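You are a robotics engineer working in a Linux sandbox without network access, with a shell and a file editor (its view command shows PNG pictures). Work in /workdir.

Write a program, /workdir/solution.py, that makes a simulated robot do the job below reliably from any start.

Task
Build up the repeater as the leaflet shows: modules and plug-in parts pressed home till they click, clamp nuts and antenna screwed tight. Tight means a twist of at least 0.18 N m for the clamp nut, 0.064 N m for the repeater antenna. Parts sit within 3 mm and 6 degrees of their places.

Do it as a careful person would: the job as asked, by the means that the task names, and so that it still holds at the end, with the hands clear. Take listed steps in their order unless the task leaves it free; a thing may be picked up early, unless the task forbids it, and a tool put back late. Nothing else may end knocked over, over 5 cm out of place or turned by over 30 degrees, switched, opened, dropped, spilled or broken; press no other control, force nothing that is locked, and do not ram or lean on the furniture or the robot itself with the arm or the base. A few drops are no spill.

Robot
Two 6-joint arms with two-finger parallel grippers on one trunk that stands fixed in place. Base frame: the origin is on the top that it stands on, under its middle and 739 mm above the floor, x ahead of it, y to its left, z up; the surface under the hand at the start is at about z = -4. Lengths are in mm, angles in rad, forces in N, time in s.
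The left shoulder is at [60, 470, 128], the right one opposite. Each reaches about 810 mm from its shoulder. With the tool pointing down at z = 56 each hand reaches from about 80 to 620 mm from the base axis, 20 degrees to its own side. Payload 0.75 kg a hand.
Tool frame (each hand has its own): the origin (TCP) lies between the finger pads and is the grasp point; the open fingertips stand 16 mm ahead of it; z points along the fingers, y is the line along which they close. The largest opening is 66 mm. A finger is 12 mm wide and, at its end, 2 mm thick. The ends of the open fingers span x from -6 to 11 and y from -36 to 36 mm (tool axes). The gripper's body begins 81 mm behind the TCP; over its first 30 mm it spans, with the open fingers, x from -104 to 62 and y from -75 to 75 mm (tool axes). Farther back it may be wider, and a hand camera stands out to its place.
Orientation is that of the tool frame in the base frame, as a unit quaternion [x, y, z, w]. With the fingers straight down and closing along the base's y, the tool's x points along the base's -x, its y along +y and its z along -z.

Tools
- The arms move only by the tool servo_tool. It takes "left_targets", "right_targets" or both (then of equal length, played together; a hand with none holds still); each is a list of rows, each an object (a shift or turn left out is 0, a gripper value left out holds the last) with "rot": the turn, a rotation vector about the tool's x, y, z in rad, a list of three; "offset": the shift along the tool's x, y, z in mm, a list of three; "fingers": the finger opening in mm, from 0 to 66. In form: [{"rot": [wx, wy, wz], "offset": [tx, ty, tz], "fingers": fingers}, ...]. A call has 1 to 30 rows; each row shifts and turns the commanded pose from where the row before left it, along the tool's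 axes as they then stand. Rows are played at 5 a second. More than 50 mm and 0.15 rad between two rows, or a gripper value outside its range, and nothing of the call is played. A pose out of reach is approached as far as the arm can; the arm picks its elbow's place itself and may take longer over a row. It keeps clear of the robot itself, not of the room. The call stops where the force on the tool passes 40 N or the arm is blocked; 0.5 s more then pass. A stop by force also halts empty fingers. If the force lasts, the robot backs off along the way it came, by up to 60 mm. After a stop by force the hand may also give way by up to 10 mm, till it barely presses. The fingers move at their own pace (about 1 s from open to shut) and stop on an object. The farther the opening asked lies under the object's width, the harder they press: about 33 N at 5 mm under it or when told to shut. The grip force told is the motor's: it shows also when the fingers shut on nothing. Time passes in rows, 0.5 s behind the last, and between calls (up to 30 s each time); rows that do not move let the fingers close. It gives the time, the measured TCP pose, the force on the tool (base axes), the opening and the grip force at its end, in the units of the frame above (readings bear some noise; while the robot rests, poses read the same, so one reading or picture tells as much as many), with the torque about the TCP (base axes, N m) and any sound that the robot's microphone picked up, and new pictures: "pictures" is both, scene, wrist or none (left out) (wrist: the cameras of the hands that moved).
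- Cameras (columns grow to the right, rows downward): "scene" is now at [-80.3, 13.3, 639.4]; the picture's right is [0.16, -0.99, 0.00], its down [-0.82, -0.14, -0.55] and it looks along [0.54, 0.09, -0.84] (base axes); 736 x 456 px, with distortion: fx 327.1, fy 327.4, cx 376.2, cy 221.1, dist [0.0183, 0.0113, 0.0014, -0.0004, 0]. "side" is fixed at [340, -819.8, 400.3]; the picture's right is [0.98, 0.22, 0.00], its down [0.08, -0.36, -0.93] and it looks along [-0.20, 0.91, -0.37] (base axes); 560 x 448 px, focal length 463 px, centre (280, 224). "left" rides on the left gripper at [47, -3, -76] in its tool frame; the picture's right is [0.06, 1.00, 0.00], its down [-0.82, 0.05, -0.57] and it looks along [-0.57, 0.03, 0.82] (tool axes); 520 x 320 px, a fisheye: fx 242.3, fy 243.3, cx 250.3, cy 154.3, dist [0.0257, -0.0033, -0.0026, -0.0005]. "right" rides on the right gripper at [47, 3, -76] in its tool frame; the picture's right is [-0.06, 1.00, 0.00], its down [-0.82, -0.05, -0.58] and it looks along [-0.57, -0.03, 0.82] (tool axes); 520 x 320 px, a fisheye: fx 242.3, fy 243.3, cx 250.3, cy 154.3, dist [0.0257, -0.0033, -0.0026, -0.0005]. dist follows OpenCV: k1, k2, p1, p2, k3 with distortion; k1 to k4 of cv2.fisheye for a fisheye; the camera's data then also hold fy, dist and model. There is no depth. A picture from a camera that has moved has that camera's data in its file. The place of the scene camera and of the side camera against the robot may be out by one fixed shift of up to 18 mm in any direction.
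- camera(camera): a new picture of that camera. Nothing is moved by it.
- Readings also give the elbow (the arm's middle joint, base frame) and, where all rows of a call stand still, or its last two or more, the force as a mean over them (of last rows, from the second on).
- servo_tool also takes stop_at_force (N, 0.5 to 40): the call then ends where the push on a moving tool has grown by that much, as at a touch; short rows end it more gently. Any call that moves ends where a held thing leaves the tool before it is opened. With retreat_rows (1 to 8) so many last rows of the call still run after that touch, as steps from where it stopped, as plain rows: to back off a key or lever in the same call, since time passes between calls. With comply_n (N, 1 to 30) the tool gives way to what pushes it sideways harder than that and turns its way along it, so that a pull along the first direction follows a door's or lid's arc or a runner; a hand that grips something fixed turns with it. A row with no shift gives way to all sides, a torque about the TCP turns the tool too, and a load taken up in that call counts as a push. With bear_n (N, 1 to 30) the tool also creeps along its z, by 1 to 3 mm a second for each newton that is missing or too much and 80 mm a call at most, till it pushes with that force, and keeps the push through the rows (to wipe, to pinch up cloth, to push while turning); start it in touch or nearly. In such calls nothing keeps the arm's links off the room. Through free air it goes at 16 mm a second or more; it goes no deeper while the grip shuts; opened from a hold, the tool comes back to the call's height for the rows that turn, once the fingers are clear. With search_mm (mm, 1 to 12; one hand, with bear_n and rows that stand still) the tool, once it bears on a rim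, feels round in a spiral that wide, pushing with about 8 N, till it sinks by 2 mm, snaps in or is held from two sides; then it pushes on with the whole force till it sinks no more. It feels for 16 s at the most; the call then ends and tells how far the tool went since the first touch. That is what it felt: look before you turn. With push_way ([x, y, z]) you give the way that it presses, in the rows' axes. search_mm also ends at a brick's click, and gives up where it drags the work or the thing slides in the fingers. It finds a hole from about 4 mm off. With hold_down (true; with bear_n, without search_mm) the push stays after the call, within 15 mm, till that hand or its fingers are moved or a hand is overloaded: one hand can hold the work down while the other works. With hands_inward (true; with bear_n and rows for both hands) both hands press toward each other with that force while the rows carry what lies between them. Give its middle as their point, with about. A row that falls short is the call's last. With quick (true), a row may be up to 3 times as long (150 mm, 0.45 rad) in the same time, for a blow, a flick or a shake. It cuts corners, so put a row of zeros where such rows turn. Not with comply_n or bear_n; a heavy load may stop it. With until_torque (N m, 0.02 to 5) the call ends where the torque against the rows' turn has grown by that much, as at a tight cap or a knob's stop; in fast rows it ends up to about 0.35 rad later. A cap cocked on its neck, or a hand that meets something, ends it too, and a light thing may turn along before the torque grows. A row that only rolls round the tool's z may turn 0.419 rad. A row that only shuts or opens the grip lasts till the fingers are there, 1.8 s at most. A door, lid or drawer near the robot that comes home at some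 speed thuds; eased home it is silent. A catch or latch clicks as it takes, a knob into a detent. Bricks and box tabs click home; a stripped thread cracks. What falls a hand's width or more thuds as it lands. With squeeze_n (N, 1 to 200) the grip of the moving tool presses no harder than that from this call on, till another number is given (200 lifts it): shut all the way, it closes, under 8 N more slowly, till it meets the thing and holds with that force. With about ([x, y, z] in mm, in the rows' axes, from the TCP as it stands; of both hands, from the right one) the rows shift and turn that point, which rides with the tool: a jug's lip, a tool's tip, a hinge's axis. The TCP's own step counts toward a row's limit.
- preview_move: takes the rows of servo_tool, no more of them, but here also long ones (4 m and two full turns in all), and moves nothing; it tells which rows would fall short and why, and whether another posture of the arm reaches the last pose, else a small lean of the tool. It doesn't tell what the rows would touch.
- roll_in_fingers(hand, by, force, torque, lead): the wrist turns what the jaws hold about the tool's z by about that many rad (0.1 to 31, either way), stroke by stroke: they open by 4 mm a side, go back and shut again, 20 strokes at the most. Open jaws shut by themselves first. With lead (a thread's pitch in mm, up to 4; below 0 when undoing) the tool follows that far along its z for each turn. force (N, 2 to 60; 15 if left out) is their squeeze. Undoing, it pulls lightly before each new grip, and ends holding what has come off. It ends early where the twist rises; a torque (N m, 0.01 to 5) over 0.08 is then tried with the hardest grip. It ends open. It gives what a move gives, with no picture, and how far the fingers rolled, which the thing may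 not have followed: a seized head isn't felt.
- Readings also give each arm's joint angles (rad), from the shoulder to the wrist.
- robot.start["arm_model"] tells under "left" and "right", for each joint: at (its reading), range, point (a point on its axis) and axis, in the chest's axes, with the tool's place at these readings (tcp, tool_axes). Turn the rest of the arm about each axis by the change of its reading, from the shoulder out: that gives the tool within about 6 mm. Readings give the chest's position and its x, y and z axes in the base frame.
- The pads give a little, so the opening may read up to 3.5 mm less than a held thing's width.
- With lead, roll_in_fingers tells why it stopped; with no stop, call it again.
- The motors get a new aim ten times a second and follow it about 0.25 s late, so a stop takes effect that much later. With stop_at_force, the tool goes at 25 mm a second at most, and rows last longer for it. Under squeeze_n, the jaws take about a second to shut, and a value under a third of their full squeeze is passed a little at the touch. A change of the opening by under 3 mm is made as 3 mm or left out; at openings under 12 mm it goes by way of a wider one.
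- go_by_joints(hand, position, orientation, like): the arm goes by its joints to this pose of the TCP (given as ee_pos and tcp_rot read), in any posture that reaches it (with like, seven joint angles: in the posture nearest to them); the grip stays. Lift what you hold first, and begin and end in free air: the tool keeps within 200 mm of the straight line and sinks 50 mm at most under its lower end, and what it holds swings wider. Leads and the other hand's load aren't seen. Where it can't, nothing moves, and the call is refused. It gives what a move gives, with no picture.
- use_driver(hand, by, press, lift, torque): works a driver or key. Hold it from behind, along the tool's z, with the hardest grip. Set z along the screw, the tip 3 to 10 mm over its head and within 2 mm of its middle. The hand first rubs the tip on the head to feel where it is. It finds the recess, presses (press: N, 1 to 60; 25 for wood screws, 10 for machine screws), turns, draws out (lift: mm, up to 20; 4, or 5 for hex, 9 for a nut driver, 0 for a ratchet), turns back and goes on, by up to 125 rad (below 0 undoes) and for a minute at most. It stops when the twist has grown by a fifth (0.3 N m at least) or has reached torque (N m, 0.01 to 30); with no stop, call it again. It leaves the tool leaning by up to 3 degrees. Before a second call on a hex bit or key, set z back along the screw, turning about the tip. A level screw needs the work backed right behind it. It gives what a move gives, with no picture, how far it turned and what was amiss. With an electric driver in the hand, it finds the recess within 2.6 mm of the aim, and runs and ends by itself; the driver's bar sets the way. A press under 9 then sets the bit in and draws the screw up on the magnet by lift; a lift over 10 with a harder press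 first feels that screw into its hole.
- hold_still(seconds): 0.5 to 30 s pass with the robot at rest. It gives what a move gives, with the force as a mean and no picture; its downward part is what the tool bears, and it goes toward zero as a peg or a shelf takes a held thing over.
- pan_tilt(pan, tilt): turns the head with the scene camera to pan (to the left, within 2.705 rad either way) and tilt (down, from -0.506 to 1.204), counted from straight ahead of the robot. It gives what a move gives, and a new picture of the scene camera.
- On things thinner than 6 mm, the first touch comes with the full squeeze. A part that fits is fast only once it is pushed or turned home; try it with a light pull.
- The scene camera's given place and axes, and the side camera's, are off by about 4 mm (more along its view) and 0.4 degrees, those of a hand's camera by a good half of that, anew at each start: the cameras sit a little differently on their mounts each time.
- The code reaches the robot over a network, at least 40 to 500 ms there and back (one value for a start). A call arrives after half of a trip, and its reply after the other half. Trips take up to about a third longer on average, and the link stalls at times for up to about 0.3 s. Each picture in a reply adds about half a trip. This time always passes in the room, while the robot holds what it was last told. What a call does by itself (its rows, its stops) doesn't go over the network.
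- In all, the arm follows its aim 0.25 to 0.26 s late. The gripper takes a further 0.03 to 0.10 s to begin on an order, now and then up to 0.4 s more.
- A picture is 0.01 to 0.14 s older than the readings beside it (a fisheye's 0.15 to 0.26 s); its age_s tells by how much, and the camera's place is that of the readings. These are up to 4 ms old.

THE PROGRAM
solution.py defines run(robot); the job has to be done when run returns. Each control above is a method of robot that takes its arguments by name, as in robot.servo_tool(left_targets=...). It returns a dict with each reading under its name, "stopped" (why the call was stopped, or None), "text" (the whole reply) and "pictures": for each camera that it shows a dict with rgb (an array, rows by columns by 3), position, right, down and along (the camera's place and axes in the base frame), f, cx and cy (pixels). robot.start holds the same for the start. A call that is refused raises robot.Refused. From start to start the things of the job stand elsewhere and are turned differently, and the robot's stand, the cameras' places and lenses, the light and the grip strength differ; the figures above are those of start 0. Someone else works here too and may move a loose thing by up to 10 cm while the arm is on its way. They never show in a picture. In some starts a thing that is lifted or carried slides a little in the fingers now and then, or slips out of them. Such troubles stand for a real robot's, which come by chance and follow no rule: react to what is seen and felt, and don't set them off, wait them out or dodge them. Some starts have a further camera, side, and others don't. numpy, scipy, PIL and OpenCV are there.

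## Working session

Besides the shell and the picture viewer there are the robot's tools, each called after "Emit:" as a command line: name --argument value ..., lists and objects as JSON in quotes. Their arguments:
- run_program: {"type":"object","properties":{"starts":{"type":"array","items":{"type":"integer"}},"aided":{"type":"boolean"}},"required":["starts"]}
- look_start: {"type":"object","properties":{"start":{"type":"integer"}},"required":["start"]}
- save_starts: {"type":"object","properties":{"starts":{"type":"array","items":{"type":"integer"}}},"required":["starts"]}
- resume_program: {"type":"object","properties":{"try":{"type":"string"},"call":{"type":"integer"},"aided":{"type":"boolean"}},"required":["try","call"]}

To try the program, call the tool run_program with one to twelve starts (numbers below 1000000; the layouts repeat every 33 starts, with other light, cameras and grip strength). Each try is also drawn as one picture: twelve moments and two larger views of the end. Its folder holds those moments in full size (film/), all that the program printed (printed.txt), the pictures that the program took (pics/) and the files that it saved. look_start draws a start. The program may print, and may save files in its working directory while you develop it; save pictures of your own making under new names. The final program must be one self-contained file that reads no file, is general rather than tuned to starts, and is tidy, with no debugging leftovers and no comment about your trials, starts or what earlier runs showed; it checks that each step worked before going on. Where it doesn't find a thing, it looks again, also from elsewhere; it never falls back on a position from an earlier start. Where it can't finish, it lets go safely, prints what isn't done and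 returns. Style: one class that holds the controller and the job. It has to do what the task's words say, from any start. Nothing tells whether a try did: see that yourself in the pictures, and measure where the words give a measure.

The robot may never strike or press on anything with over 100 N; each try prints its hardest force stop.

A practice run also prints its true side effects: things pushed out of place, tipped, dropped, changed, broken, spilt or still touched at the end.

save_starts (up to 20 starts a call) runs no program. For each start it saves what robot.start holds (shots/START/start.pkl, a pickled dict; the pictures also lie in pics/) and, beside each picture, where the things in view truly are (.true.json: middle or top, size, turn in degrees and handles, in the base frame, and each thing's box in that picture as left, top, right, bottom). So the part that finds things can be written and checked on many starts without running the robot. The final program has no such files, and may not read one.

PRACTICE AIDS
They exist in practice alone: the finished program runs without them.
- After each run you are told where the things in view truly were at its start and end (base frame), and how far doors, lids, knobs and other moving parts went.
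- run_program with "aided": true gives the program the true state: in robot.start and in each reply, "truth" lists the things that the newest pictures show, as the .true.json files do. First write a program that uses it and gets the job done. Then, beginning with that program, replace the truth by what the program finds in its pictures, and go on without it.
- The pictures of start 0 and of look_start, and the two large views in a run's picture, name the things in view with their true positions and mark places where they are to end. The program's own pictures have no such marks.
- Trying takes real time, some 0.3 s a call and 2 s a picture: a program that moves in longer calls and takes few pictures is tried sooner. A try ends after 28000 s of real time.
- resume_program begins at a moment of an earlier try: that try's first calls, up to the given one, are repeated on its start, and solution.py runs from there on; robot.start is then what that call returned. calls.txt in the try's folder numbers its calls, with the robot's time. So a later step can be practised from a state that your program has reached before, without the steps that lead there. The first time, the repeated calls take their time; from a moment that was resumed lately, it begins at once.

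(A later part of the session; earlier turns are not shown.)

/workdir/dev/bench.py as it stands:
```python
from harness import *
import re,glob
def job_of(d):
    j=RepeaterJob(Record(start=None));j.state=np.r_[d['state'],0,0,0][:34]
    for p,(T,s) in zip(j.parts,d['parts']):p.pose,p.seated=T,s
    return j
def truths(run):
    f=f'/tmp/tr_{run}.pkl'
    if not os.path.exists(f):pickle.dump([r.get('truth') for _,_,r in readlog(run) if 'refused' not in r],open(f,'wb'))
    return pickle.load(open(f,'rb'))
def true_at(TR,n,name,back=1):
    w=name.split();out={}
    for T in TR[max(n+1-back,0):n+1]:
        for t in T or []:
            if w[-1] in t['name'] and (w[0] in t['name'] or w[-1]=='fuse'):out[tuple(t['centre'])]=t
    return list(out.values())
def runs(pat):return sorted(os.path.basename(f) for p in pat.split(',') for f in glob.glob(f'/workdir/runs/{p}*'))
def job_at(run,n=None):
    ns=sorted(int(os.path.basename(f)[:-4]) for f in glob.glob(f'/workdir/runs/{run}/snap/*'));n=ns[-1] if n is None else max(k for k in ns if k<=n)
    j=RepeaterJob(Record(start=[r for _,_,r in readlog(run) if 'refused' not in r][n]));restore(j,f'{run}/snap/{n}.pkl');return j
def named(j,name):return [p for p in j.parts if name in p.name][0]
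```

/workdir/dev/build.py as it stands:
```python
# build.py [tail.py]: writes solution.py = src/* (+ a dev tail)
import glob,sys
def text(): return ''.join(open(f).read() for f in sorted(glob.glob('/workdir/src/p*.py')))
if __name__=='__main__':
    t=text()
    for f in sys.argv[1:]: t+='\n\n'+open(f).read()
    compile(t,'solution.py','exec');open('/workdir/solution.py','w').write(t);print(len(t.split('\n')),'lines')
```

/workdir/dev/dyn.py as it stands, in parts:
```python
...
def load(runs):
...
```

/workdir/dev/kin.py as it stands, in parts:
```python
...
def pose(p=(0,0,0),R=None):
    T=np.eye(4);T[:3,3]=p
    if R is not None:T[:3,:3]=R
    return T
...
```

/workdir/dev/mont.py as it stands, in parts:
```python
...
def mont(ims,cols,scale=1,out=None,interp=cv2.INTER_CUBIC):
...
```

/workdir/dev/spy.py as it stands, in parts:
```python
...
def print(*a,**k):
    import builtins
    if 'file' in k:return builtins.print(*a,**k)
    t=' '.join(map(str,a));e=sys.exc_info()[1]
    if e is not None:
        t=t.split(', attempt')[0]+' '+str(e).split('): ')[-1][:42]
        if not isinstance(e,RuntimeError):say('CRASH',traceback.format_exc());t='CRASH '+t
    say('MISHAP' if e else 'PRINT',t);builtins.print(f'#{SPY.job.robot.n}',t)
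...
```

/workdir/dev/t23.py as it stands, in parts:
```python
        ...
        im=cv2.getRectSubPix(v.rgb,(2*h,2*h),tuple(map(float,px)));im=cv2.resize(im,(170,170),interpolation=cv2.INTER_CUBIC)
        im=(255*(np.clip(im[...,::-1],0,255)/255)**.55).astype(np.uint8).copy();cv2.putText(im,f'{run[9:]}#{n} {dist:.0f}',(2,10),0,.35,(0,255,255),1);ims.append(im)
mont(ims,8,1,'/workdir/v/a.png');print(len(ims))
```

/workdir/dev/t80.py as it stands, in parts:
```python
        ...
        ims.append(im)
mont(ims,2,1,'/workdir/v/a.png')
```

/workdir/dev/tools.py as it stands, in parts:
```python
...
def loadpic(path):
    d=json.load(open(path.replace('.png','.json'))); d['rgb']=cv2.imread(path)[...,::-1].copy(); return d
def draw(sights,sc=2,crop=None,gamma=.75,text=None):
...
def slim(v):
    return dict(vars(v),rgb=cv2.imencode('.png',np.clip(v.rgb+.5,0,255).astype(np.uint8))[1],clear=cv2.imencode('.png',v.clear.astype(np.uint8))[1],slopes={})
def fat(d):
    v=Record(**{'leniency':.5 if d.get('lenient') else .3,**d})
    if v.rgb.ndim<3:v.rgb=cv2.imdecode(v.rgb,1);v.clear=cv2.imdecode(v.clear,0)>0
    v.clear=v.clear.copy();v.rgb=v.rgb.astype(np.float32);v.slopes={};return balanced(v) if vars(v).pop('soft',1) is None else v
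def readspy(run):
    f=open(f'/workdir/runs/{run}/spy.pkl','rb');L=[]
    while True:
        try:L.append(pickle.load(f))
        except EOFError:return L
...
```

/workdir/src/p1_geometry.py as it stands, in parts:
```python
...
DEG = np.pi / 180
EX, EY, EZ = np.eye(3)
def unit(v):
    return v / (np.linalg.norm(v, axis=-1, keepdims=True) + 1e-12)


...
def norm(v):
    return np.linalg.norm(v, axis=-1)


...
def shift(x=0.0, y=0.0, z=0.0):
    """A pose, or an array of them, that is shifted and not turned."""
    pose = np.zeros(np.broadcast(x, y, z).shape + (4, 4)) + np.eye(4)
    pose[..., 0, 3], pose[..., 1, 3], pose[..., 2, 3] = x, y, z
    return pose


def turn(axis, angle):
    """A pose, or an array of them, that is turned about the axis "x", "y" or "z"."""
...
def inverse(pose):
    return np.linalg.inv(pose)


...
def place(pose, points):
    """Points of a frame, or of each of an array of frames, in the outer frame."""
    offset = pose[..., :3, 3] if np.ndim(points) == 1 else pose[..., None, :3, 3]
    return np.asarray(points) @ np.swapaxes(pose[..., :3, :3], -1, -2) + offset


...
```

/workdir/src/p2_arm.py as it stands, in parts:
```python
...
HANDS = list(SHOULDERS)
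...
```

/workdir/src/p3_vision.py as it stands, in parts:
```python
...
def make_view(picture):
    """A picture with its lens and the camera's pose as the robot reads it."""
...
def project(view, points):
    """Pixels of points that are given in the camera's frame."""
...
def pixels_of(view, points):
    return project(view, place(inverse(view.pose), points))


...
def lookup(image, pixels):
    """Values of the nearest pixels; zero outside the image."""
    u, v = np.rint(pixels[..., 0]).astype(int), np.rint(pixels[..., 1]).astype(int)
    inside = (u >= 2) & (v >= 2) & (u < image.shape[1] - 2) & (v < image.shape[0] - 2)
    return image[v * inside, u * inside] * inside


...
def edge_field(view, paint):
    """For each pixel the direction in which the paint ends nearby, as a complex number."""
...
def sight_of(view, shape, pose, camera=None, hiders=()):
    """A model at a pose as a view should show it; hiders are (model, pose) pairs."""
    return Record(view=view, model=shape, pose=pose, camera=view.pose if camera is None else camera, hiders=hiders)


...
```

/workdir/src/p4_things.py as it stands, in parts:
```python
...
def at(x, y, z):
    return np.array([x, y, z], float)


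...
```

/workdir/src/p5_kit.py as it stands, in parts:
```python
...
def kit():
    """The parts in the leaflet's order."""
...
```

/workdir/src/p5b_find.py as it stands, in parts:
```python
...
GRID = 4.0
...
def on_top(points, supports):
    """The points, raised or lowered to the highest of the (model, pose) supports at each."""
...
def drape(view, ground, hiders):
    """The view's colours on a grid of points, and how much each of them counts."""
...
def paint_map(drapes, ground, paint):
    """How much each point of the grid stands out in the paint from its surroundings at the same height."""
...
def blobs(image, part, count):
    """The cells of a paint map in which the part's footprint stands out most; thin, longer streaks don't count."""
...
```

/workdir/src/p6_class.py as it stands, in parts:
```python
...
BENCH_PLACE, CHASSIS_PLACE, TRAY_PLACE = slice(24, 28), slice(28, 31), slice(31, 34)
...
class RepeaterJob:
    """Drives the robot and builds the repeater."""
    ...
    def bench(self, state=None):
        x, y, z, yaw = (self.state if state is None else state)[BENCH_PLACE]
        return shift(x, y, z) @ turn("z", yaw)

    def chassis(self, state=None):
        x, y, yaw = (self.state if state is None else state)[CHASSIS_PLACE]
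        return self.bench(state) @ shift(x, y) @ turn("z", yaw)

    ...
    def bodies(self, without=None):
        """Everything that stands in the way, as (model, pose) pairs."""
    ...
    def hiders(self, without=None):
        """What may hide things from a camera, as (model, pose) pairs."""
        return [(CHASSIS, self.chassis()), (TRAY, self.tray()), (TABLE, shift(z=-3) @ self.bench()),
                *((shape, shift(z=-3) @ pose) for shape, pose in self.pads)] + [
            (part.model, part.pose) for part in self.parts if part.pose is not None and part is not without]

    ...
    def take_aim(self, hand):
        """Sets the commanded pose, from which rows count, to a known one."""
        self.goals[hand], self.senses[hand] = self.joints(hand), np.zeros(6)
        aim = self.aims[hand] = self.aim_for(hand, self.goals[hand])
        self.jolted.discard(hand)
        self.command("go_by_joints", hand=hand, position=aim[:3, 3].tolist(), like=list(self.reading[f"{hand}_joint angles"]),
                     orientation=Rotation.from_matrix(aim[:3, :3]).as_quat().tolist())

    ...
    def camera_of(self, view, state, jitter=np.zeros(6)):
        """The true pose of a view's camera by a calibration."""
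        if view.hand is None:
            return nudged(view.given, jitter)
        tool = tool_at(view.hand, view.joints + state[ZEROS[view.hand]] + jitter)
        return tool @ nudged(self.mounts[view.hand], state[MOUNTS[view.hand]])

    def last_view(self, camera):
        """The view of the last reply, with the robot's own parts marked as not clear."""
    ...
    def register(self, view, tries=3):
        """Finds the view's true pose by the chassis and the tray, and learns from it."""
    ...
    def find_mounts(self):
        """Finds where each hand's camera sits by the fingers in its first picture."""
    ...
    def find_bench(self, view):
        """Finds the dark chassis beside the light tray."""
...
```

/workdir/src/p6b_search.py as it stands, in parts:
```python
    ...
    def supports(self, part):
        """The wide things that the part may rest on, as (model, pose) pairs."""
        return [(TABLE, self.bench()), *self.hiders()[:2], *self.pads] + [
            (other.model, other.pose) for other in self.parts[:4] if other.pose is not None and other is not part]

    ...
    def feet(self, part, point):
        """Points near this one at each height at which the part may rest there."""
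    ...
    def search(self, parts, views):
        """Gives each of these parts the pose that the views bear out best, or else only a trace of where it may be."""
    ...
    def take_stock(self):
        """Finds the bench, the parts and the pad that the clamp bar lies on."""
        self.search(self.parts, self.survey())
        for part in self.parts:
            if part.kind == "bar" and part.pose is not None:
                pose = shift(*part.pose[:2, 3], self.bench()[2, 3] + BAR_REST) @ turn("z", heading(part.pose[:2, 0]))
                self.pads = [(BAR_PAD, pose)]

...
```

```bash
cd /workdir; ls runs/034_start346 runs/034_start346/pics | head -20; ls runs/034_start346/pics | wc -l; grep -n "pan_tilt" runs/034_start346/calls.txt | head -20; sed -n 1,5p runs/034_start346/calls.txt | cut -c1-300; grep -n "knob" runs/033_start313/dbg.txt | cut -c1-170 | head -50
```

```text
runs/034_start346:
calls.txt
film
film.png
pics
printed.txt
solution.py

runs/034_start346/pics:
000_left.json
000_left.png
000_right.json
000_right.png
000_scene.json
000_scene.png
000_side.json
000_side.png
007_scene.json
007_scene.png
008_right.json
768
5:5 15.8 s pan_tilt
459:459 1185.0 s pan_tilt
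784:784 2084.9 s pan_tilt
820:820 2270.7 s pan_tilt
851:851 2434.2 s pan_tilt
886:886 2607.3 s pan_tilt
915:915 2751.5 s pan_tilt
949:949 2924.2 s pan_tilt
987:987 3119.5 s pan_tilt
1014:1014 3270.3 s pan_tilt
1 1.7 s go_by_joints
2 7.7 s servo_tool
3 8.5 s go_by_joints
4 14.7 s servo_tool
5 15.8 s pan_tilt
31:#21 78  found squelch knob [ 343. -186.   21.] .61 .54 .35 .37 .34 .42 .22 .23 .18 .16 .39 .38 .73* .45 .38 .39 .33 .25 .37 .39 .36 .32 .19 .37 .35 .37 .38 .26 .25 .35
295:#403 1024  neighbour squelch knob 0.50/27
322:#431 1093  inspect squelch knob right 0.73 False [ 343. -189.   21.] [ 0.  1. -0.] [0.73]
324:#432 1097  inspect squelch knob right 0.43 False [ 343. -189.   21.] [ 0. -1.  0.] [0.73, 0.11]
329:#434 1108  neighbour squelch knob 0.32/34
331:#435 1112  inspect squelch knob right 0.67 False [ 343. -188.   21.] [ 0.  1. -0.] [0.71]
333:#436 1116  inspect squelch knob right 0.54 False [ 353. -177.   13.] [-0. -1. -0.] [0.44, 0.75]
335:#438 1127  inspect squelch knob right 0.37 False [ 342. -180.    9.] [ 0. -1. -0.] [0.46, 0.17, 0.6]
548:#679 1728 BEGIN squelch knob
550:#680 1732  inspect squelch knob right 0.00 False [ 354. -164.   10.] [ 0. -1.  0.] [0.0]
553:#683 1742 SEARCH squelch knob [  81. -245.   10.] .00 .00 .07 .00 .35 .26 .26 .20 .33 .15 .39 .00 .18 .26 .27 .14 .52* .00 .45 .40 .40 .00 .02 .13 .24 .14 .11 .21 .12
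555:#684 1750  inspect squelch knob right 0.28 False [  69. -260.   10.] [ 0. -1.  0.] [0.28]
556:#684 1750 SEARCH squelch knob [  83. -196.   21.] .07 .00 .35 .26 .26 .20 .39 .00 .25 .00 .33 .15 .39 .00 .18 .26 .27 .14 .45 .40 .40 .00 .02 .13 .24 .14 .23 .00 .11 
558:#685 1755  inspect squelch knob right 0.59 False [  84. -182.   21.] [-0. -1.  0.] [0.59]
560:#686 1758  inspect squelch knob right 0.50 False [  85. -191.   21.] [-0. -1.  0.] [0.51, 0.48]
562:#688 1770  inspect squelch knob right 0.36 True [  84. -192.   21.] [-0. -1.  0.] [0.51, 0.48, 0.06]
575:#704 1834 SEARCH squelch knob [  80. -177.   21.] .15 .10 .51 .45 .37 .38 .65* .16 .33 .34 .40 .37 .19 .16 .41 .11 .23 .22 .25 .17 .30 .26 .29 .29 .39 .35 .26 .28 .30
577:#707 1852  inspect squelch knob right 0.67 False [  81. -182.   22.] [-0.  1.  0.] [0.67]
579:#709 1860  inspect squelch knob right 0.34 False [  81. -182.   23.] [ 0. -1. -0.] [0.67, 0.01]
580:#709 1860 SEARCH squelch knob [ -20. -254.   10.] .14 .16 .56* .42 .37 .39 .34 .35 .40 .37 .19 .15 .41 .10 .33 .18 .22 .20 .30 .26 .28 .26 .27 .30 .38 .35 .31 .29 .47
582:#713 1882  inspect squelch knob left 0.37 False [ -25. -258.    9.] [-0. -1.  0.] [0.37]
584:#715 1891  inspect squelch knob left 0.31 True [ -29. -266.   10.] [0. 1. 0.] [0.33, 0.27]
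585:#715 1891  found squelch knob [391. 127.   8.] .14 .16 .37 .39 .40 .37 .34 .35 .41 .10 .33 .18 .22 .20 .30 .26 .28 .26 .27 .30 .38 .35 .31 .29 .43 .17 .66* .40 .31 .1
586:#715 1891 SEARCH squelch knob [391. 128.   8.] .67*
588:#719 1915  inspect squelch knob right 0.44 False [385. 134.   9.] [ 0.  1. -0.] [0.44]
590:#721 1924  inspect squelch knob right 0.43 True [391. 127.   9.] [ 0. -1. -0.] [0.32, 0.86]
591:#721 1924 SEARCH squelch knob [390.  88.  28.] .42 .49* .15 .14 .33 .35 .39 .36 .41 .10 .32 .17 .25 .22 .28 .33 .30 .26 .28 .26 .38 .39 .30 .29 .39 .35 .43 .16 .31 .1
593:#722 1935  inspect squelch knob right 0.34 False [390.  88.  27.] [-0.  1. -0.] [0.45]
594:#722 1935 SEARCH squelch knob [-10. 168.  10.] .15 .10 .30 .34 .41 .11 .32 .17 .25 .20 .27 .20 .28 .27 .26 .38 .34 .40 .33 .22 .43 .16 .33 .12 .31 .29 .38 .35 .11 .21
596:#726 1957  inspect squelch knob left 0.51 False [ -7. 162.   9.] [-0. -1. -0.] [0.51]
598:#727 1962  inspect squelch knob left 0.49 False [ -6. 164.  10.] [-0.  1. -0.] [0.49, 0.46]
600:#730 1976  inspect squelch knob right 0.45 True [-25. 170.  10.] [-0. -1.  0.] [0.43, 0.47, 0.41]
601:#730 1976 MISHAP squelch knob it is not seen
614:#748 2050 SEARCH squelch knob [ 56. -43. 101.] .30 .25 .27 .20 .34 .39 .38 .30 .12 .26 .34 .40 .38 .41 .32 .37 .42 .36 .28 .38 .18 .28 .45 .04 .62* .28 .15 .17 .18 .1
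616:#751 2066  inspect squelch knob right 0.54 False [ 62. -51. 101.] [-0.  1. -0.] [0.57]
618:#752 2073  inspect squelch knob right 0.51 True [ 61. -52. 100.] [ 0.  1. -0.] [0.55, 0.46]
620:#755 2087  inspect squelch knob left 0.34 True [ 62. -51. 100.] [ 0.  1. -0.] [0.59, 0.41, 0.0]
621:#755 2087 SEARCH squelch knob None .30 .25 .28 .20 .12 .25 .35 .40 .39 .41 .38 .30 .36 .37 .34 .40 .43 .37 .28 .38 .17 .26 .44 .04 .15 .18 .20 .11 .18 .31 .26 .18 .29
622:#755 2087  found squelch knob None .30 .25 .28 .20 .12 .25 .35 .40 .39 .41 .38 .30 .36 .37 .34 .40 .43 .37 .28 .38 .17 .26 .44 .04 .15 .18 .20 .11 .18 .31 .26 .18 .29
623:#755 2087 SEARCH squelch knob None .30 .25 .28 .20 .12 .25 .35 .40 .39 .41 .38 .30 .36 .37 .34 .40 .43 .37 .28 .38 .17 .26 .44 .04 .15 .18 .20 .11 .18 .31 .26 .18 .29
624:#755 2087 MISHAP squelch knob it is not seen
637:#771 2164 SEARCH squelch knob [391. 128.   9.] .20 .22 .36 .19 .32 .21 .38 .39 .30 .34 .28 .37 .48 .37 .20 .17 .40 .27 .57 .52 .57 .40 .20 .16 .26 .13 .52 .72* .38 .2
639:#774 2181  inspect squelch knob right 0.44 True [385. 131.   8.] [0. 0. 1.] [0.44]
641:#775 2184  inspect squelch knob right 0.65 True [391. 129.   8.] [-0. -0.  1.] [0.57, 0.7]
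642:#775 2184 SEARCH squelch knob [  85. -180.   21.] .20 .22 .36 .19 .32 .21 .38 .39 .30 .34 .28 .37 .48 .37 .20 .17 .40 .27 .57* .52 .57 .40 .20 .16 .26 .13 .38 .28 .22
644:#776 2195  inspect squelch knob right 0.69 False [  82. -182.   21.] [-0. -1.  0.] [0.69]
646:#778 2203  inspect squelch knob right 0.36 False [  82. -182.   22.] [ 0.  1. -0.] [0.69, 0.04]
647:#778 2203  found squelch knob [ 57. -44. 101.] .20 .20 .37 .19 .32 .23 .38 .39 .30 .34 .31 .37 .48 .37 .20 .17 .40 .27 .21 .17 .25 .13 .38 .28 .55* .13 .35 .24 .48 .2
648:#778 2203 SEARCH squelch knob [ -42. -154.   21.] .40 .29 .20 .20 .37 .19 .32 .23 .38 .39 .30 .34 .31 .37 .48 .37 .20 .17 .40 .27 .49 .24 .21 .17 .25 .13 .38 .28 .55 
650:#782 2232  inspect squelch knob left 0.58 False [ -50. -163.   21.] [ 0. -1.  0.] [0.58]
```

View /workdir/runs/034_start346/film.png

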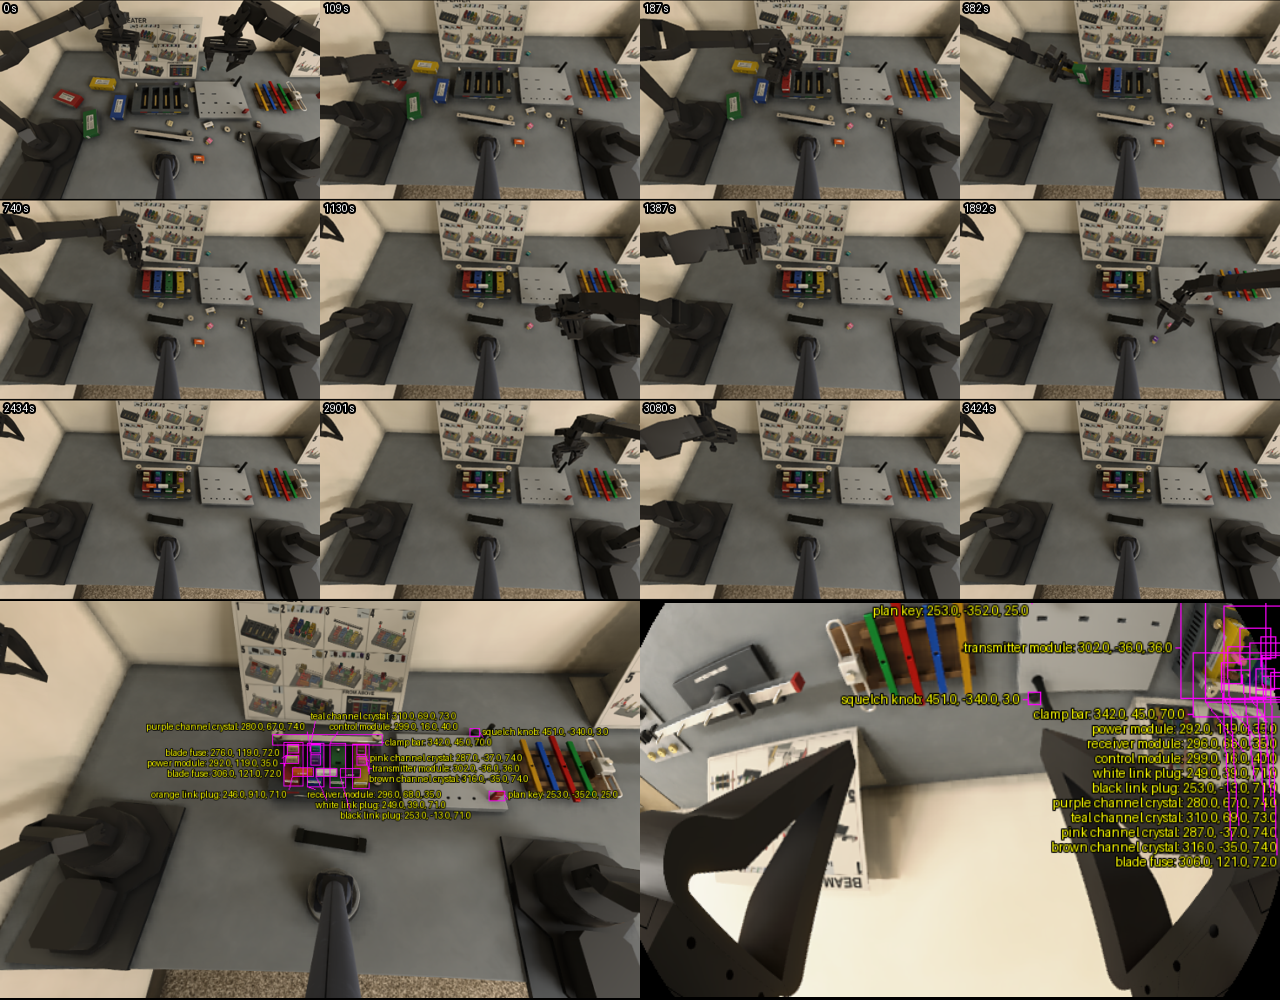

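```bash
cd /workdir && cat dev/harness.py; cat dev/mont.py; cat runs/034_start346/pics/008_right.json; cat dev/t75.py; cat > dev/at.py <<'E'
# at.py RUN x y z from to [maxdist] [mm] : crops of all pictures that show a base-frame point
from harness import *
import glob
run=sys.argv[1];P=np.array(list(map(float,sys.argv[2:5])));a,b=int(sys.argv[5]),int(sys.argv[6]);D=float(sys.argv[7]) if len(sys.argv)>7 else 350;mm=float(sys.argv[8]) if len(sys.argv)>8 else 70
T=[]
for f in sorted(glob.glob(f'/workdir/runs/{run}/pics/*.png'),key=lambda f:int(os.path.basename(f).split('_')[0])):
    n=int(os.path.basename(f).split('_')[0])
    if not a<=n<=b:continue
    d=json.load(open(f.replace('.png','.json')))
    dist=norm(np.array(d['position'])-P)
    if dist>D:continue
    v=make_view(loadpic(f));q=place(inverse(v.pose),P)
    if q[2]<30:continue
    p=project(v,q)
    if not lookup(v.clear,p[None])[0]:continue
    r=mm/dist*v.focal[0];S=160;M=np.array([[S/2/r,0,S/2-p[0]*S/2/r],[0,S/2/r,S/2-p[1]*S/2/r]])
    im=cv2.warpAffine((255*(np.clip(v.rgb[...,::-1],0,255)/255)**.7).astype(np.uint8),M,(S,S),flags=cv2.INTER_CUBIC)
    cv2.putText(im,f'{n} {dist:.0f}',(3,12),0,.4,(0,255,255),1);T.append(im)
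print(len(T));T=T[:40];T+=[T[0]*0]*(-len(T)%8)
cv2.imwrite('/workdir/v/a.png',np.vstack([np.hstack(T[i:i+8]) for i in range(0,len(T),8)]))
E
cd dev && python at.py 034_start346 451 -340 3 776 1045 340
```

```text
import os,sys
os.environ.setdefault('OPENBLAS_NUM_THREADS','1');sys.path.insert(0,'/workdir/dev')
import build
_f=f'/tmp/built_{os.getpid()%7}.py';open(_f,'w').write(build.text())
exec(compile(build.text(),_f,'exec'))
exec(compile(open('/workdir/dev/tools.py').read(),'/workdir/dev/tools.py','exec'))
import cv2,numpy as np,sys
def mont(ims,cols,scale=1,out=None,interp=cv2.INTER_CUBIC):
    ims=[cv2.imread(i) if isinstance(i,str) else i for i in ims]
    ims=[cv2.resize(i,None,fx=scale,fy=scale,interpolation=interp) if scale!=1 else i for i in ims]
    h=max(i.shape[0] for i in ims);w=max(i.shape[1] for i in ims)
    rows=(len(ims)+cols-1)//cols
    M=np.zeros((rows*h,cols*w,3),np.uint8)
    for k,i in enumerate(ims): M[k//cols*h:k//cols*h+i.shape[0],k%cols*w:k%cols*w+i.shape[1]]=i if i.ndim==3 else i[...,None]
    if out: cv2.imwrite(out,M)
    return M
if __name__=='__main__':
    mont(sys.argv[4:],int(sys.argv[2]),float(sys.argv[3]),sys.argv[1])
{"position": [189.6, -290.4, 302.0], "right": [0.0585, 0.998, -0.0251], "down": [0.9793, -0.0525, 0.1953], "along": [0.1937, -0.0359, -0.9804], "f": 242.3, "cx": 250.3, "cy": 154.3, "fy": 243.3, "dist": [0.0257, -0.0033, -0.0026, -0.0005], "model": "fisheye", "age_s": 0.185}import harness
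from bench import *
run='032_start307';S=readspy(run);pads=job_at(run,300).pads;T0=pickle.load(open('/tmp/nutT.pkl','rb'))
c0=harness.recognise;R=[]
def rec(*a,**k):
    r=c0(*a,**k);R.append(r);return r
harness.recognise=rec
F=[];G=[]
for tag,n,d in S:
    if tag=='rec' and 'nut' in d['name'] and n>230 and d['looks']==1:
        j=job_of(d);j.pads=pads;p=named(j,d['name']);r=c0([fat(d['view'])],p,d['feet'],d['reach'],j.hiders(p),d['guesses']);c=place(inverse(j.bench())@r.pose,p.middle)
        (G if norm(c[:2]-(128,124))<8 else F).append((round(float(r.belief),2),n,c.round().astype(int).tolist()))
print(G);print(sorted(F)[::-1][:8])
for tag,n,d in S:
    if tag=='search' and len(d['name'])==1 and n in(235,254,391,413,445,476,512):
        j=job_of(d);j.pads=pads;p=named(j,d['name'][0]);p.ruled_out=[];R.clear()
        j.search([p],[fat(v) for v in d['views']]);B=lambda r:place(inverse(j.bench())@r.pose,p.middle)
        print(n,' '.join(f'{r.belief:.2f}'[1:]+'T'*bool(norm(B(r)[:2]-(128,124))<12)+'*'*(r.pose is p.pose)+(str(B(r).round().astype(int).tolist()) if r.belief>.75 else '') for r in R))
31
```

View /workdir/v/a.png

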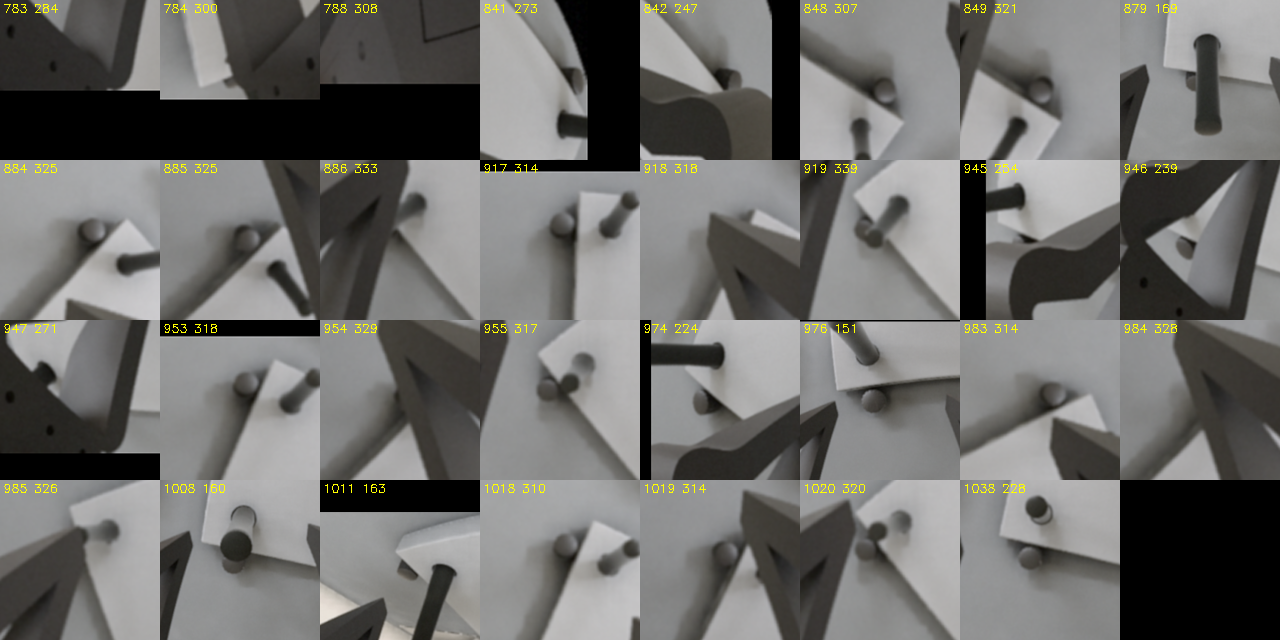

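Emit:
save_starts --starts '[346]'

```text
shots/346: start.pkl, pics/000_scene.true.json, pics/000_right.true.json, pics/000_left.true.json, pics/000_side.true.json
```

```bash
cd /workdir/dev && cat bench.py; cat bD.py; cat t69.py; ls ../runs/*/spy.pkl | wc -l; du -sh ../runs/033_start313/spy.pkl
```

```text
from harness import *
import re,glob
def job_of(d):
    j=RepeaterJob(Record(start=None));j.state=np.r_[d['state'],0,0,0][:34]
    for p,(T,s) in zip(j.parts,d['parts']):p.pose,p.seated=T,s
    return j
def truths(run):
    f=f'/tmp/tr_{run}.pkl'
    if not os.path.exists(f):pickle.dump([r.get('truth') for _,_,r in readlog(run) if 'refused' not in r],open(f,'wb'))
    return pickle.load(open(f,'rb'))
def true_at(TR,n,name,back=1):
    w=name.split();out={}
    for T in TR[max(n+1-back,0):n+1]:
        for t in T or []:
            if w[-1] in t['name'] and (w[0] in t['name'] or w[-1]=='fuse'):out[tuple(t['centre'])]=t
    return list(out.values())
def runs(pat):return sorted(os.path.basename(f) for p in pat.split(',') for f in glob.glob(f'/workdir/runs/{p}*'))
def job_at(run,n=None):
    ns=sorted(int(os.path.basename(f)[:-4]) for f in glob.glob(f'/workdir/runs/{run}/snap/*'));n=ns[-1] if n is None else max(k for k in ns if k<=n)
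    j=RepeaterJob(Record(start=[r for _,_,r in readlog(run) if 'refused' not in r][n]));restore(j,f'{run}/snap/{n}.pkl');return j
def named(j,name):return [p for p in j.parts if name in p.name][0]
# bD.py RUNPAT regex: replay single fits; percentiles of share by part and tag
from bench import *
import collections
G=collections.defaultdict(list)
for run in runs(sys.argv[1]):
    cnt=collections.Counter()
    for tag,n,d in readspy(run):
        if tag=='search' or not re.search(sys.argv[2],d['name']):continue
        cnt[tag,d['name']]+=1
        if cnt[tag,d['name']]>(1 if tag=='rec' else 3):continue
        j=job_of(d);p=named(j,d['name']);v=fat(d['view'])
        if tag=='grip':r,sl=find_grip(v,p,d['tool'],[d['grip']],d['expected'])
        elif tag=='rec':r=recognise([v],p,d['feet'],d['reach'],j.hiders(p),d['guesses']);r.share=r.belief
        else:r=refit([v],p,d['pose'],d['spread'],j.hiders(p),3)
        G[p.name.split()[-1],tag].append((r.share,norm((r.pose-d['out'])[:3,3]),run[-3:],n))
for k in sorted(G):
    a=np.array([x[:2] for x in G[k]]);print(k,len(a),np.percentile(a[:,0],[0,10,50]).round(2),'moved',np.percentile(a[:,1],[50,90,100]).round(1),min(G[k])[2:])
# t69.py RUN a b: replay inspects
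from bench import *
run=sys.argv[1];a,b=map(int,sys.argv[2:4]);V=[]
for tag,n,d in readspy(run):
    if tag=='rec' and a<=n<=b:
        j=job_of(d);p=named(j,d['name']);V.append(fat(d['view']));r=recognise(V[-d['looks']:],p,d['feet'],d['reach'],j.hiders(p),d['guesses'])
        print(n,p.name,round(r.belief,2),r.sure,place(inverse(j.bench())@r.pose,p.middle).round(),r.pose[2,:3].round(1))
104
93M	../runs/033_start313/spy.pkl
```

```bash
cd /workdir/dev && cat > fin.py <<'E'
# views of a final-build run, rebuilt from its pics
from bench import *
import harness
def pics_of(run):
    return sorted(((int(os.path.basename(f).split('_')[0]),os.path.basename(f)[:-4].split('_')[1],f) for f in glob.glob(f'/workdir/runs/{run}/pics/*.png')))
def start_job(run):
    st=pickle.load(open(f'/workdir/shots/{run.split("start")[1]}/start.pkl','rb'));j=RepeaterJob(Record(start=st));j.find_mounts();return j
def view_of(j,cam,f,opening=66):
    d=loadpic(f);r=dict(j.reading,pictures={cam:d})
    if cam in HANDS:
        T=make_view(d).pose@inverse(j.mounts[cam]);r[cam+'_ee_pos']=T[:3,3];r[cam+'_tcp_rot']=Rotation.from_matrix(T[:3,:3]).as_quat();r[cam+'_grip_width']=opening
    j.reading=r;return j.last_view(cam)
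def surveys(run):
    P=pics_of(run);return [P[i:i+12] for i,p in enumerate(P) if p[1]=='scene' and p[0]]
E
cat > t90.py <<'E'
from fin import *
run='034_start346';j=start_job(run);SV=surveys(run);out=[]
B=lambda p,T:place(inverse(j.bench())@T,p.middle).round()
for k,S in enumerate(SV):
    if k==2:
        for p in j.parts[:16]:p.seated=True;p.pose=j.chassis()@p.seat
    V=[]
    for n,cam,f in S:
        v=view_of(j,cam,f);V.append(v);v.n=n
        ok=j.find_bench(v) if not j.state[BENCH_PLACE].any() else j.register(v)
    for v in V[1:]:v.pose=j.camera_of(v,j.state)
    if k==0:
        j.survey=lambda:V;j.take_stock()
        for p in j.parts[5:7]+j.parts[9:10]+j.parts[16:]:print(p.name,None if p.pose is None else B(p,p.pose))
    out.append(dict(views=[slim(v) for v in V],state=j.state.copy(),parts=[(p.pose,p.seated) for p in j.parts],pads=j.pads))
close=[]
for n,cam,f in pics_of(run):
    if n in (879,976,1008,1011,1038):v=view_of(j,cam,f);v.n=n;j.register(v);close.append(slim(v))
pickle.dump((out,close),open('/workdir/dev/s346.pkl','wb'))
print([S[0][0] for S in SV],place(inverse(j.bench()),at(451,-340,3)))
E
time python t90.py
cat > t91.py <<'E'
from fin import *
out,close=pickle.load(open('/workdir/dev/s346.pkl','rb'))
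c0=harness.recognise;R=[]
def rec(*a,**k):
    r=c0(*a,**k);r.foot=a[2][0];R.append(r);return r
harness.recognise=rec
def go(tag,d):
    j=job_of(d);j.pads=d['pads'];p=named(j,'knob');p.pose=None;R.clear();t=time.time()
    j.search([p],[fat(v) for v in d['views']]);B=lambda r:place(inverse(j.bench())@r.pose,p.middle)
    print(tag,f'{time.time()-t:.0f}s',' '.join(f'{r.belief:.2f}'[1:]+'T'*bool(norm(B(r)[:2]-(391,128))<8)+'c'*bool(norm(place(inverse(j.bench()),r.foot)[:2]-(391,128))<16)+'*'*(r.pose is p.pose)+(str(B(r).round().astype(int).tolist()) if r.belief>.7 else '') for r in R))
for k,d in enumerate(out[:6]):go(k,d)
run='033_start313';pads=job_at(run,700).pads;seen=set()
for tag,n,d in readspy(run):
    if tag=='search' and d['name']==['squelch knob'] and len(d['views'])==12:go(n,dict(d,pads=pads))
d=out[-1];j=job_of(d);p=named(j,'knob');T=[]
for v in map(fat,close):
    r=c0([v],p,j.feet(p,place(j.bench(),at(391,128,8))),14,j.hiders(p));print(v.n,round(r.belief,2),round(r.share,2),r.sure,place(inverse(j.bench())@r.pose,p.middle).round(),r.pose[2,:3].round(1))
    T.append(draw([sight_of(v,p.model,r.pose,hiders=j.hiders(p))],4,240))
mont(T,5,out='/workdir/v/a.png')
E
time python t91.py
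```

```text
left clamp nut [ 297. -149.    7.]
right clamp nut [ 128. -168.    7.]
black link [ 353. -181.    6.]
squelch knob [ 205. -187.   10.]
plan key [390. -69.  39.]
antenna [388.  90.  48.]
[7, 510, 845, 882, 914, 950, 980, 1015, 1054, 1081] [394.47 123.06   6.57]
0 4s .65* .47 .56 .56 .46 .25 .49 .34 .26 .31 .50 .42 .13 .29 .48 .30 .28 .26 .38 .39 .44 .27 .34 .29 .20 .33 .36 .35 .30 .35 .38 .25 .36 .40 .32 .42 .25 .33 .23 .20 .53 .39 .52 .49 .33 .26 .13 .04
1 5s .64* .45 .47 .58 .34 .54 .34 .41 .26 .24 .37 .26 .26 .32 .37 .30 .41 .51 .30 .20 .35 .36 .39 .51 .28 .24 .56 .13 .57 .31 .47 .11 .34 .28 .39 .09 .20 .22 .08 .08 .57 .50 .12 .30 .12 .29 .41 .10
2 4s .38 .36 .37 .37 .63* .49 .40 .35 .35 .33 .33 .29 .39 .32 .32 .29 .35 .33 .31 .36 .46 .11 .14 .29 .26 .00 .28 .30 .50 .40 .55 .33 .23 .26 .22 .30 .21 .40 .38 .29 .27 .14 .26 .22
3 5s .38 .12 .21 .20 .18 .00 .29 .37 .29 .15 .38 .40 .24 .14 .39 .36 .17 .15 .29 .34 .30 .37 .29 .37 .29 .32 .29 .30 .45 .52 .15 .16 .18 .22 .45 .35 .27 .29 .14 .28 .39 .31 .61* .47 .26 .22
4 5s .41 .27 .36 .37 .34 .50 .29 .29 .37 .27 .37 .16 .31 .35 .37 .29 .63* .50 .15 .26 .23 .34 .56 .63 .26 .23 .20 .06 .23 .56 .23 .17 .24 .44 .19 .46 .25 .35 .28 .19 .47 .41 .33 .46
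5 5s .23 .17 .28 .37 .32 .31 .41 .16 .02 .11 .33 .42 .35 .39 .26 .38 .37 .36 .31 .31 .30 .39 .32 .17 .35 .27 .73*[-51, -160, 9] .45 .21 .12 .60 .67 .45 .43 .28 .27 .35 .33 .14 .08 .28 .26 .42 .30 .17 .20
709 5s .15 .14 .52* .42 .36 .39 .30 .34 .39 .38 .20 .15 .41 .11 .31 .17 .25 .22 .29 .26 .28 .27 .27 .29 .38 .35 .31 .29 .29 .08 .43 .17 .48 .45 .31 .12 .12 .20 .19 .17 .50 .57 .44 .37 .45Tc .38Tc
755 5s .28 .26 .28 .21 .32 .25 .11 .26 .35 .40 .39 .41 .38 .30 .44 .04 .36 .38 .34 .39 .43 .37 .58c .68Tc* .40 .71[-23, -257, 9] .17 .27 .28 .39 .62 .25 .16 .17 .61 .54 .20 .32 .17 .11 .26 .17 .44 .19 .29 .21
755 5s .28 .26 .28 .21 .11 .26 .35 .40 .39 .41 .38 .30 .44 .04 .36 .38 .34 .39 .43 .37 .58c .71Tc*[391, 128, 8] .40 .71[-23, -257, 9] .17 .27 .28 .39 .62 .25 .16 .17 .20 .12 .61 .54 .20 .32 .17 .11 .26 .17 .44 .19 .29 .21
778 5s .20 .21 .37 .20 .32 .23 .38 .39 .30 .35 .31 .36 .48 .37 .20 .17 .40 .29 .49 .24 .20 .16 .25 .13 .53c .72Tc*[391, 128, 9] .38 .28 .56 .13 .47 .29 .31 .24 .47 .43 .24 .29 .22 .16 .55 .59 .38 .25
879 0.42 0.89 True [391. 128.   8.] [ 0. -0.  1.]
976 0.52 0.52 False [386. 130.  10.] [ 0.  1. -0.]
1008 0.26 0.85 False [392. 128.  10.] [-0. -1.  0.]
1011 0.57 0.89 False [391. 128.   9.] [-0. -0.  1.]
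1038 0.33 0.39 False [383. 125.  10.] [ 0. -1.  0.]
real	0m42.165s
user	0m41.702s
sys	0m0.248s

real	0m56.162s
user	0m55.625s
sys	0m0.400s
```

View /workdir/v/a.png

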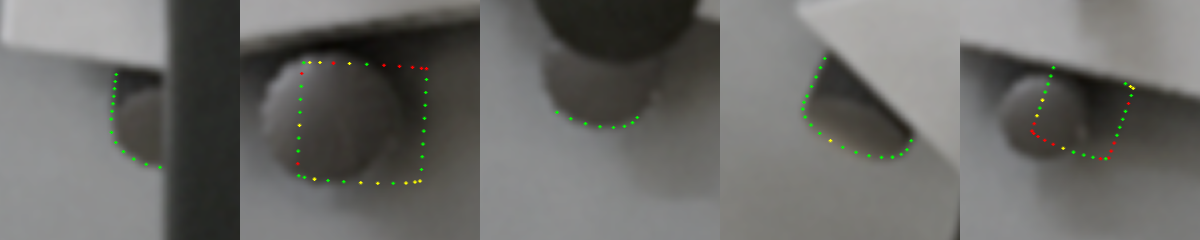

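```bash
cd /workdir/dev && cat > mkS.py <<'E'
# dataset of first surveys: views, state, found poses, poses at first confirmed approach
from bench import *
import collections
os.makedirs('/workdir/ds',exist_ok=True);bad=collections.defaultdict(list);N=0
for run in runs(sys.argv[1]):
    f=f'/workdir/ds/{run}.pkl'
    if not os.path.exists(f):
        S=readspy(run)
        if S[0][0]!='search' or len(S[0][2]['views'])<10:continue
        d=dict(S[0][2]);d['parts']=S[1][2]['parts'];d['true']={};d['recs']=[]
        for tag,n,e in S:
            b=inverse(job_of(e).bench()) if tag=='approach' and e['name'] not in d['true'] else None
            if b is not None:d['true'][e['name']]=b@e['out']
            if tag=='rec' and e['name'] not in d['true'] and re.search('knob|nut|black|white',e['name']):d['recs'].append((n,e))
        d['pads']=job_at(run,100).pads;pickle.dump(d,open(f,'wb'))
    d=pickle.load(open(f,'rb'));j=job_of(d);N+=1
    for p in j.parts:
        Ts=[T for nm,T in d['true'].items() if nm==p.name or (p.kind in('nut','fuse') and p.kind in nm)]
        if len(Ts)<1+(p.kind in('nut','fuse')):continue
        if p.pose is None or min(norm(place(inverse(j.bench())@p.pose,p.middle)-place(T,p.middle)) for T in Ts)>14:bad[p.name].append(f'{run[-3:]}/L{int(run.split("start")[1])%33}')
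print(N)
for k,v in bad.items():print(k,len(v),*v)
E
time python mkS.py 028,029,030,031,032,033
```

```text
Still running in the background as job /tmp/bash_jobs.1000/44a2f8df96f0 (pid 23092).
```

```bash
cat /tmp/bash_jobs.1000/44a2f8df96f0/std*; du -sh /workdir/ds
```

```text
real	11m22.837s
user	11m15.467s
sys	0m3.925s
57
transmitter module 2 249/L18 286/L22
control module 4 253/L22 255/L24 306/L9 318/L21
right clamp nut 2 255/L24 321/L24
teal crystal 2 289/L25 322/L25
left clamp nut 1 284/L20
orange link 1 290/L26
squelch knob 4 296/L32 302/L5 313/L16 325/L28
power module 2 297/L0 322/L25
rear fuse 1 318/L21
brown crystal 1 320/L23
276M	/workdir/ds
```

```bash
cd /workdir/dev && cat > bR.py <<'E'
# rank of the true cell among blobs / rings
from bench import *
def rings(view,tops,radius):
    score,centres=0,pixels_of(view,tops)
    for spoke in turn("z",np.arange(0,360,30)*DEG)[:,:3,0]:
        pixels=pixels_of(view,tops+radius*spoke)
        slope=lookup(edge_field(view,"any"),pixels)*(unit(pixels-centres)@[1,-1j])
        score+=np.maximum(abs(slope.real)-abs(slope.imag),0)/12
    return score
def sets():
    for f in sorted(glob.glob('/workdir/ds/0*.pkl')):yield f[-7:-4],pickle.load(open(f,'rb'))
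    for k,d in enumerate(pickle.load(open('/workdir/dev/s346.pkl','rb'))[0][:6]):yield '346',dict(d,true={'squelch knob':shift(391,128,0)})
if __name__=='__main__':
  O=[]
  for tag,d in list(sets())[int(sys.argv[1])::2]:
    j=job_of(d);j.pads=d['pads'];views=[fat(v) for v in d['views']]
    x,y=np.meshgrid(np.arange(-600,720,GRID),np.arange(-420,360,GRID));p=named(j,'knob')
    for q in j.parts[4:]:
        if q.kind!='bar':q.pose=None
    ground=on_top(place(j.bench(),np.dstack([x,y,0*x])),j.supports(p));drapes=[drape(v,ground+8*EZ,j.bodies()[1:]) for v in views]
    for nm in('knob','nut'):
        p=named(j,nm);image=sum(paint_map(drapes,ground,t) for t in p.tints);R=[];t=time.time()
        for v,(_,w) in zip(views,drapes):
            r=0*w;r[w>0]=rings(v,ground[w>0]+p.top*EZ,p.size[0]/2);R.append(r)
        W=np.array([w for _,w in drapes]);R=np.array(R)
        O.append(dict(tag=tag,nm=nm,image=image,ring=(R*W).sum(0)/(W.sum(0)+.2),ring2=(R*W*W).sum(0)/((W*W).sum(0)+.05),t=time.time()-t,true=[(place(T,p.middle),T[2,2]) for n,T in d['true'].items() if nm in n]))
  pickle.dump(O,open(f'/tmp/bR{sys.argv[1]}.pkl','wb'))
E
(python bR.py 0 & python bR.py 1; wait)
cat > bR2.py <<'E'
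from bench import *
O=sorted(sum((pickle.load(open(f'/tmp/bR{k}.pkl','rb')) for k in(0,1)),[]),key=lambda o:(o['nm'],o['tag']));K=kit();print(np.mean([o['t'] for o in O]))
xy=lambda c:np.c_[c[:,1]*4-600,c[:,0]*4-420]
def rank(c,P):
    k=np.flatnonzero(norm(xy(c)-P[:2])<11);return k[0] if len(k) else 99
def pk(s):
    q=np.argwhere((s==ndimage.maximum_filter(s,7))&(s>.1));return q[np.argsort(-s[tuple(q.T)])[:90]]
for nm in('knob','nut'):
  print(nm);p=[q for q in K if nm in q.name][0]
  for o in O:
    if o['nm']==nm:
      b=blobs(o['image'],p,90);r=pk(o['ring']);r2=pk(o['ring2'])
      for P,z in o['true']:
        k=rank(r2,P)
        if rank(b,P)>1+(nm=='nut') or k>2:print(f"{o['tag']}{'t'*bool(abs(z)<.9)}:{rank(b,P)},{rank(r,P)},{k}({o['ring2'][tuple(r2[min(k,len(r2)-1)])]:.2f})",end=' ')
  print()
E
python bR2.py
```

```text
0.15542752591390457
knob
250:4,3,4(0.44) 253:2,2,3(0.48) 269:2,1,1(0.47) 272:0,8,8(0.42) 283:0,6,6(0.45) 284:2,4,6(0.43) 286:1,2,3(0.47) 289:1,3,8(0.43) 290:0,3,3(0.46) 292t:4,99,16(0.38) 293:1,2,3(0.48) 296:99,99,99(0.26) 300:0,12,14(0.40) 302:30,1,1(0.50) 303:0,2,4(0.48) 309:1,9,15(0.41) 310:0,8,5(0.45) 313:17,99,99(0.26) 314:2,6,5(0.44) 320:0,4,4(0.47) 322:3,4,6(0.43) 325t:7,24,7(0.42) 346:99,0,1(0.56) 346:99,5,4(0.47) 346:99,1,3(0.47) 346:99,99,99(0.27) 346:28,0,1(0.48) 346:99,2,3(0.46) 
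nut
251:5,4,7(0.43) 254:5,4,4(0.49) 255:3,0,0(0.79) 255:31,99,41(0.31) 265:3,0,1(0.70) 268:3,0,0(0.80) 269:5,3,2(0.54) 269:4,0,0(0.75) 281:3,0,0(0.70) 282:3,2,2(0.64) 283:3,0,0(0.72) 284:99,99,99(0.24) 284:6,0,0(0.62) 288t:12,99,99(0.25) 289:3,0,1(0.66) 290:3,2,2(0.51) 291:3,7,15(0.39) 292:4,1,2(0.51) 293:4,1,1(0.68) 294:3,0,0(0.73) 294:4,22,30(0.33) 295:5,4,4(0.44) 297:2,5,7(0.44) 297:3,0,0(0.65) 298:3,0,0(0.72) 299:5,1,1(0.74) 302:4,3,3(0.49) 303:4,1,1(0.71) 308:4,2,3(0.50) 311:7,2,3(0.48) 312:3,0,0(0.81) 312:4,3,4(0.44) 313:3,0,0(0.80) 314:3,0,0(0.70) 318:4,1,1(0.74) 320:3,4,4(0.49) 321t:10,43,58(0.29) 325:4,1,3(0.51) 
```

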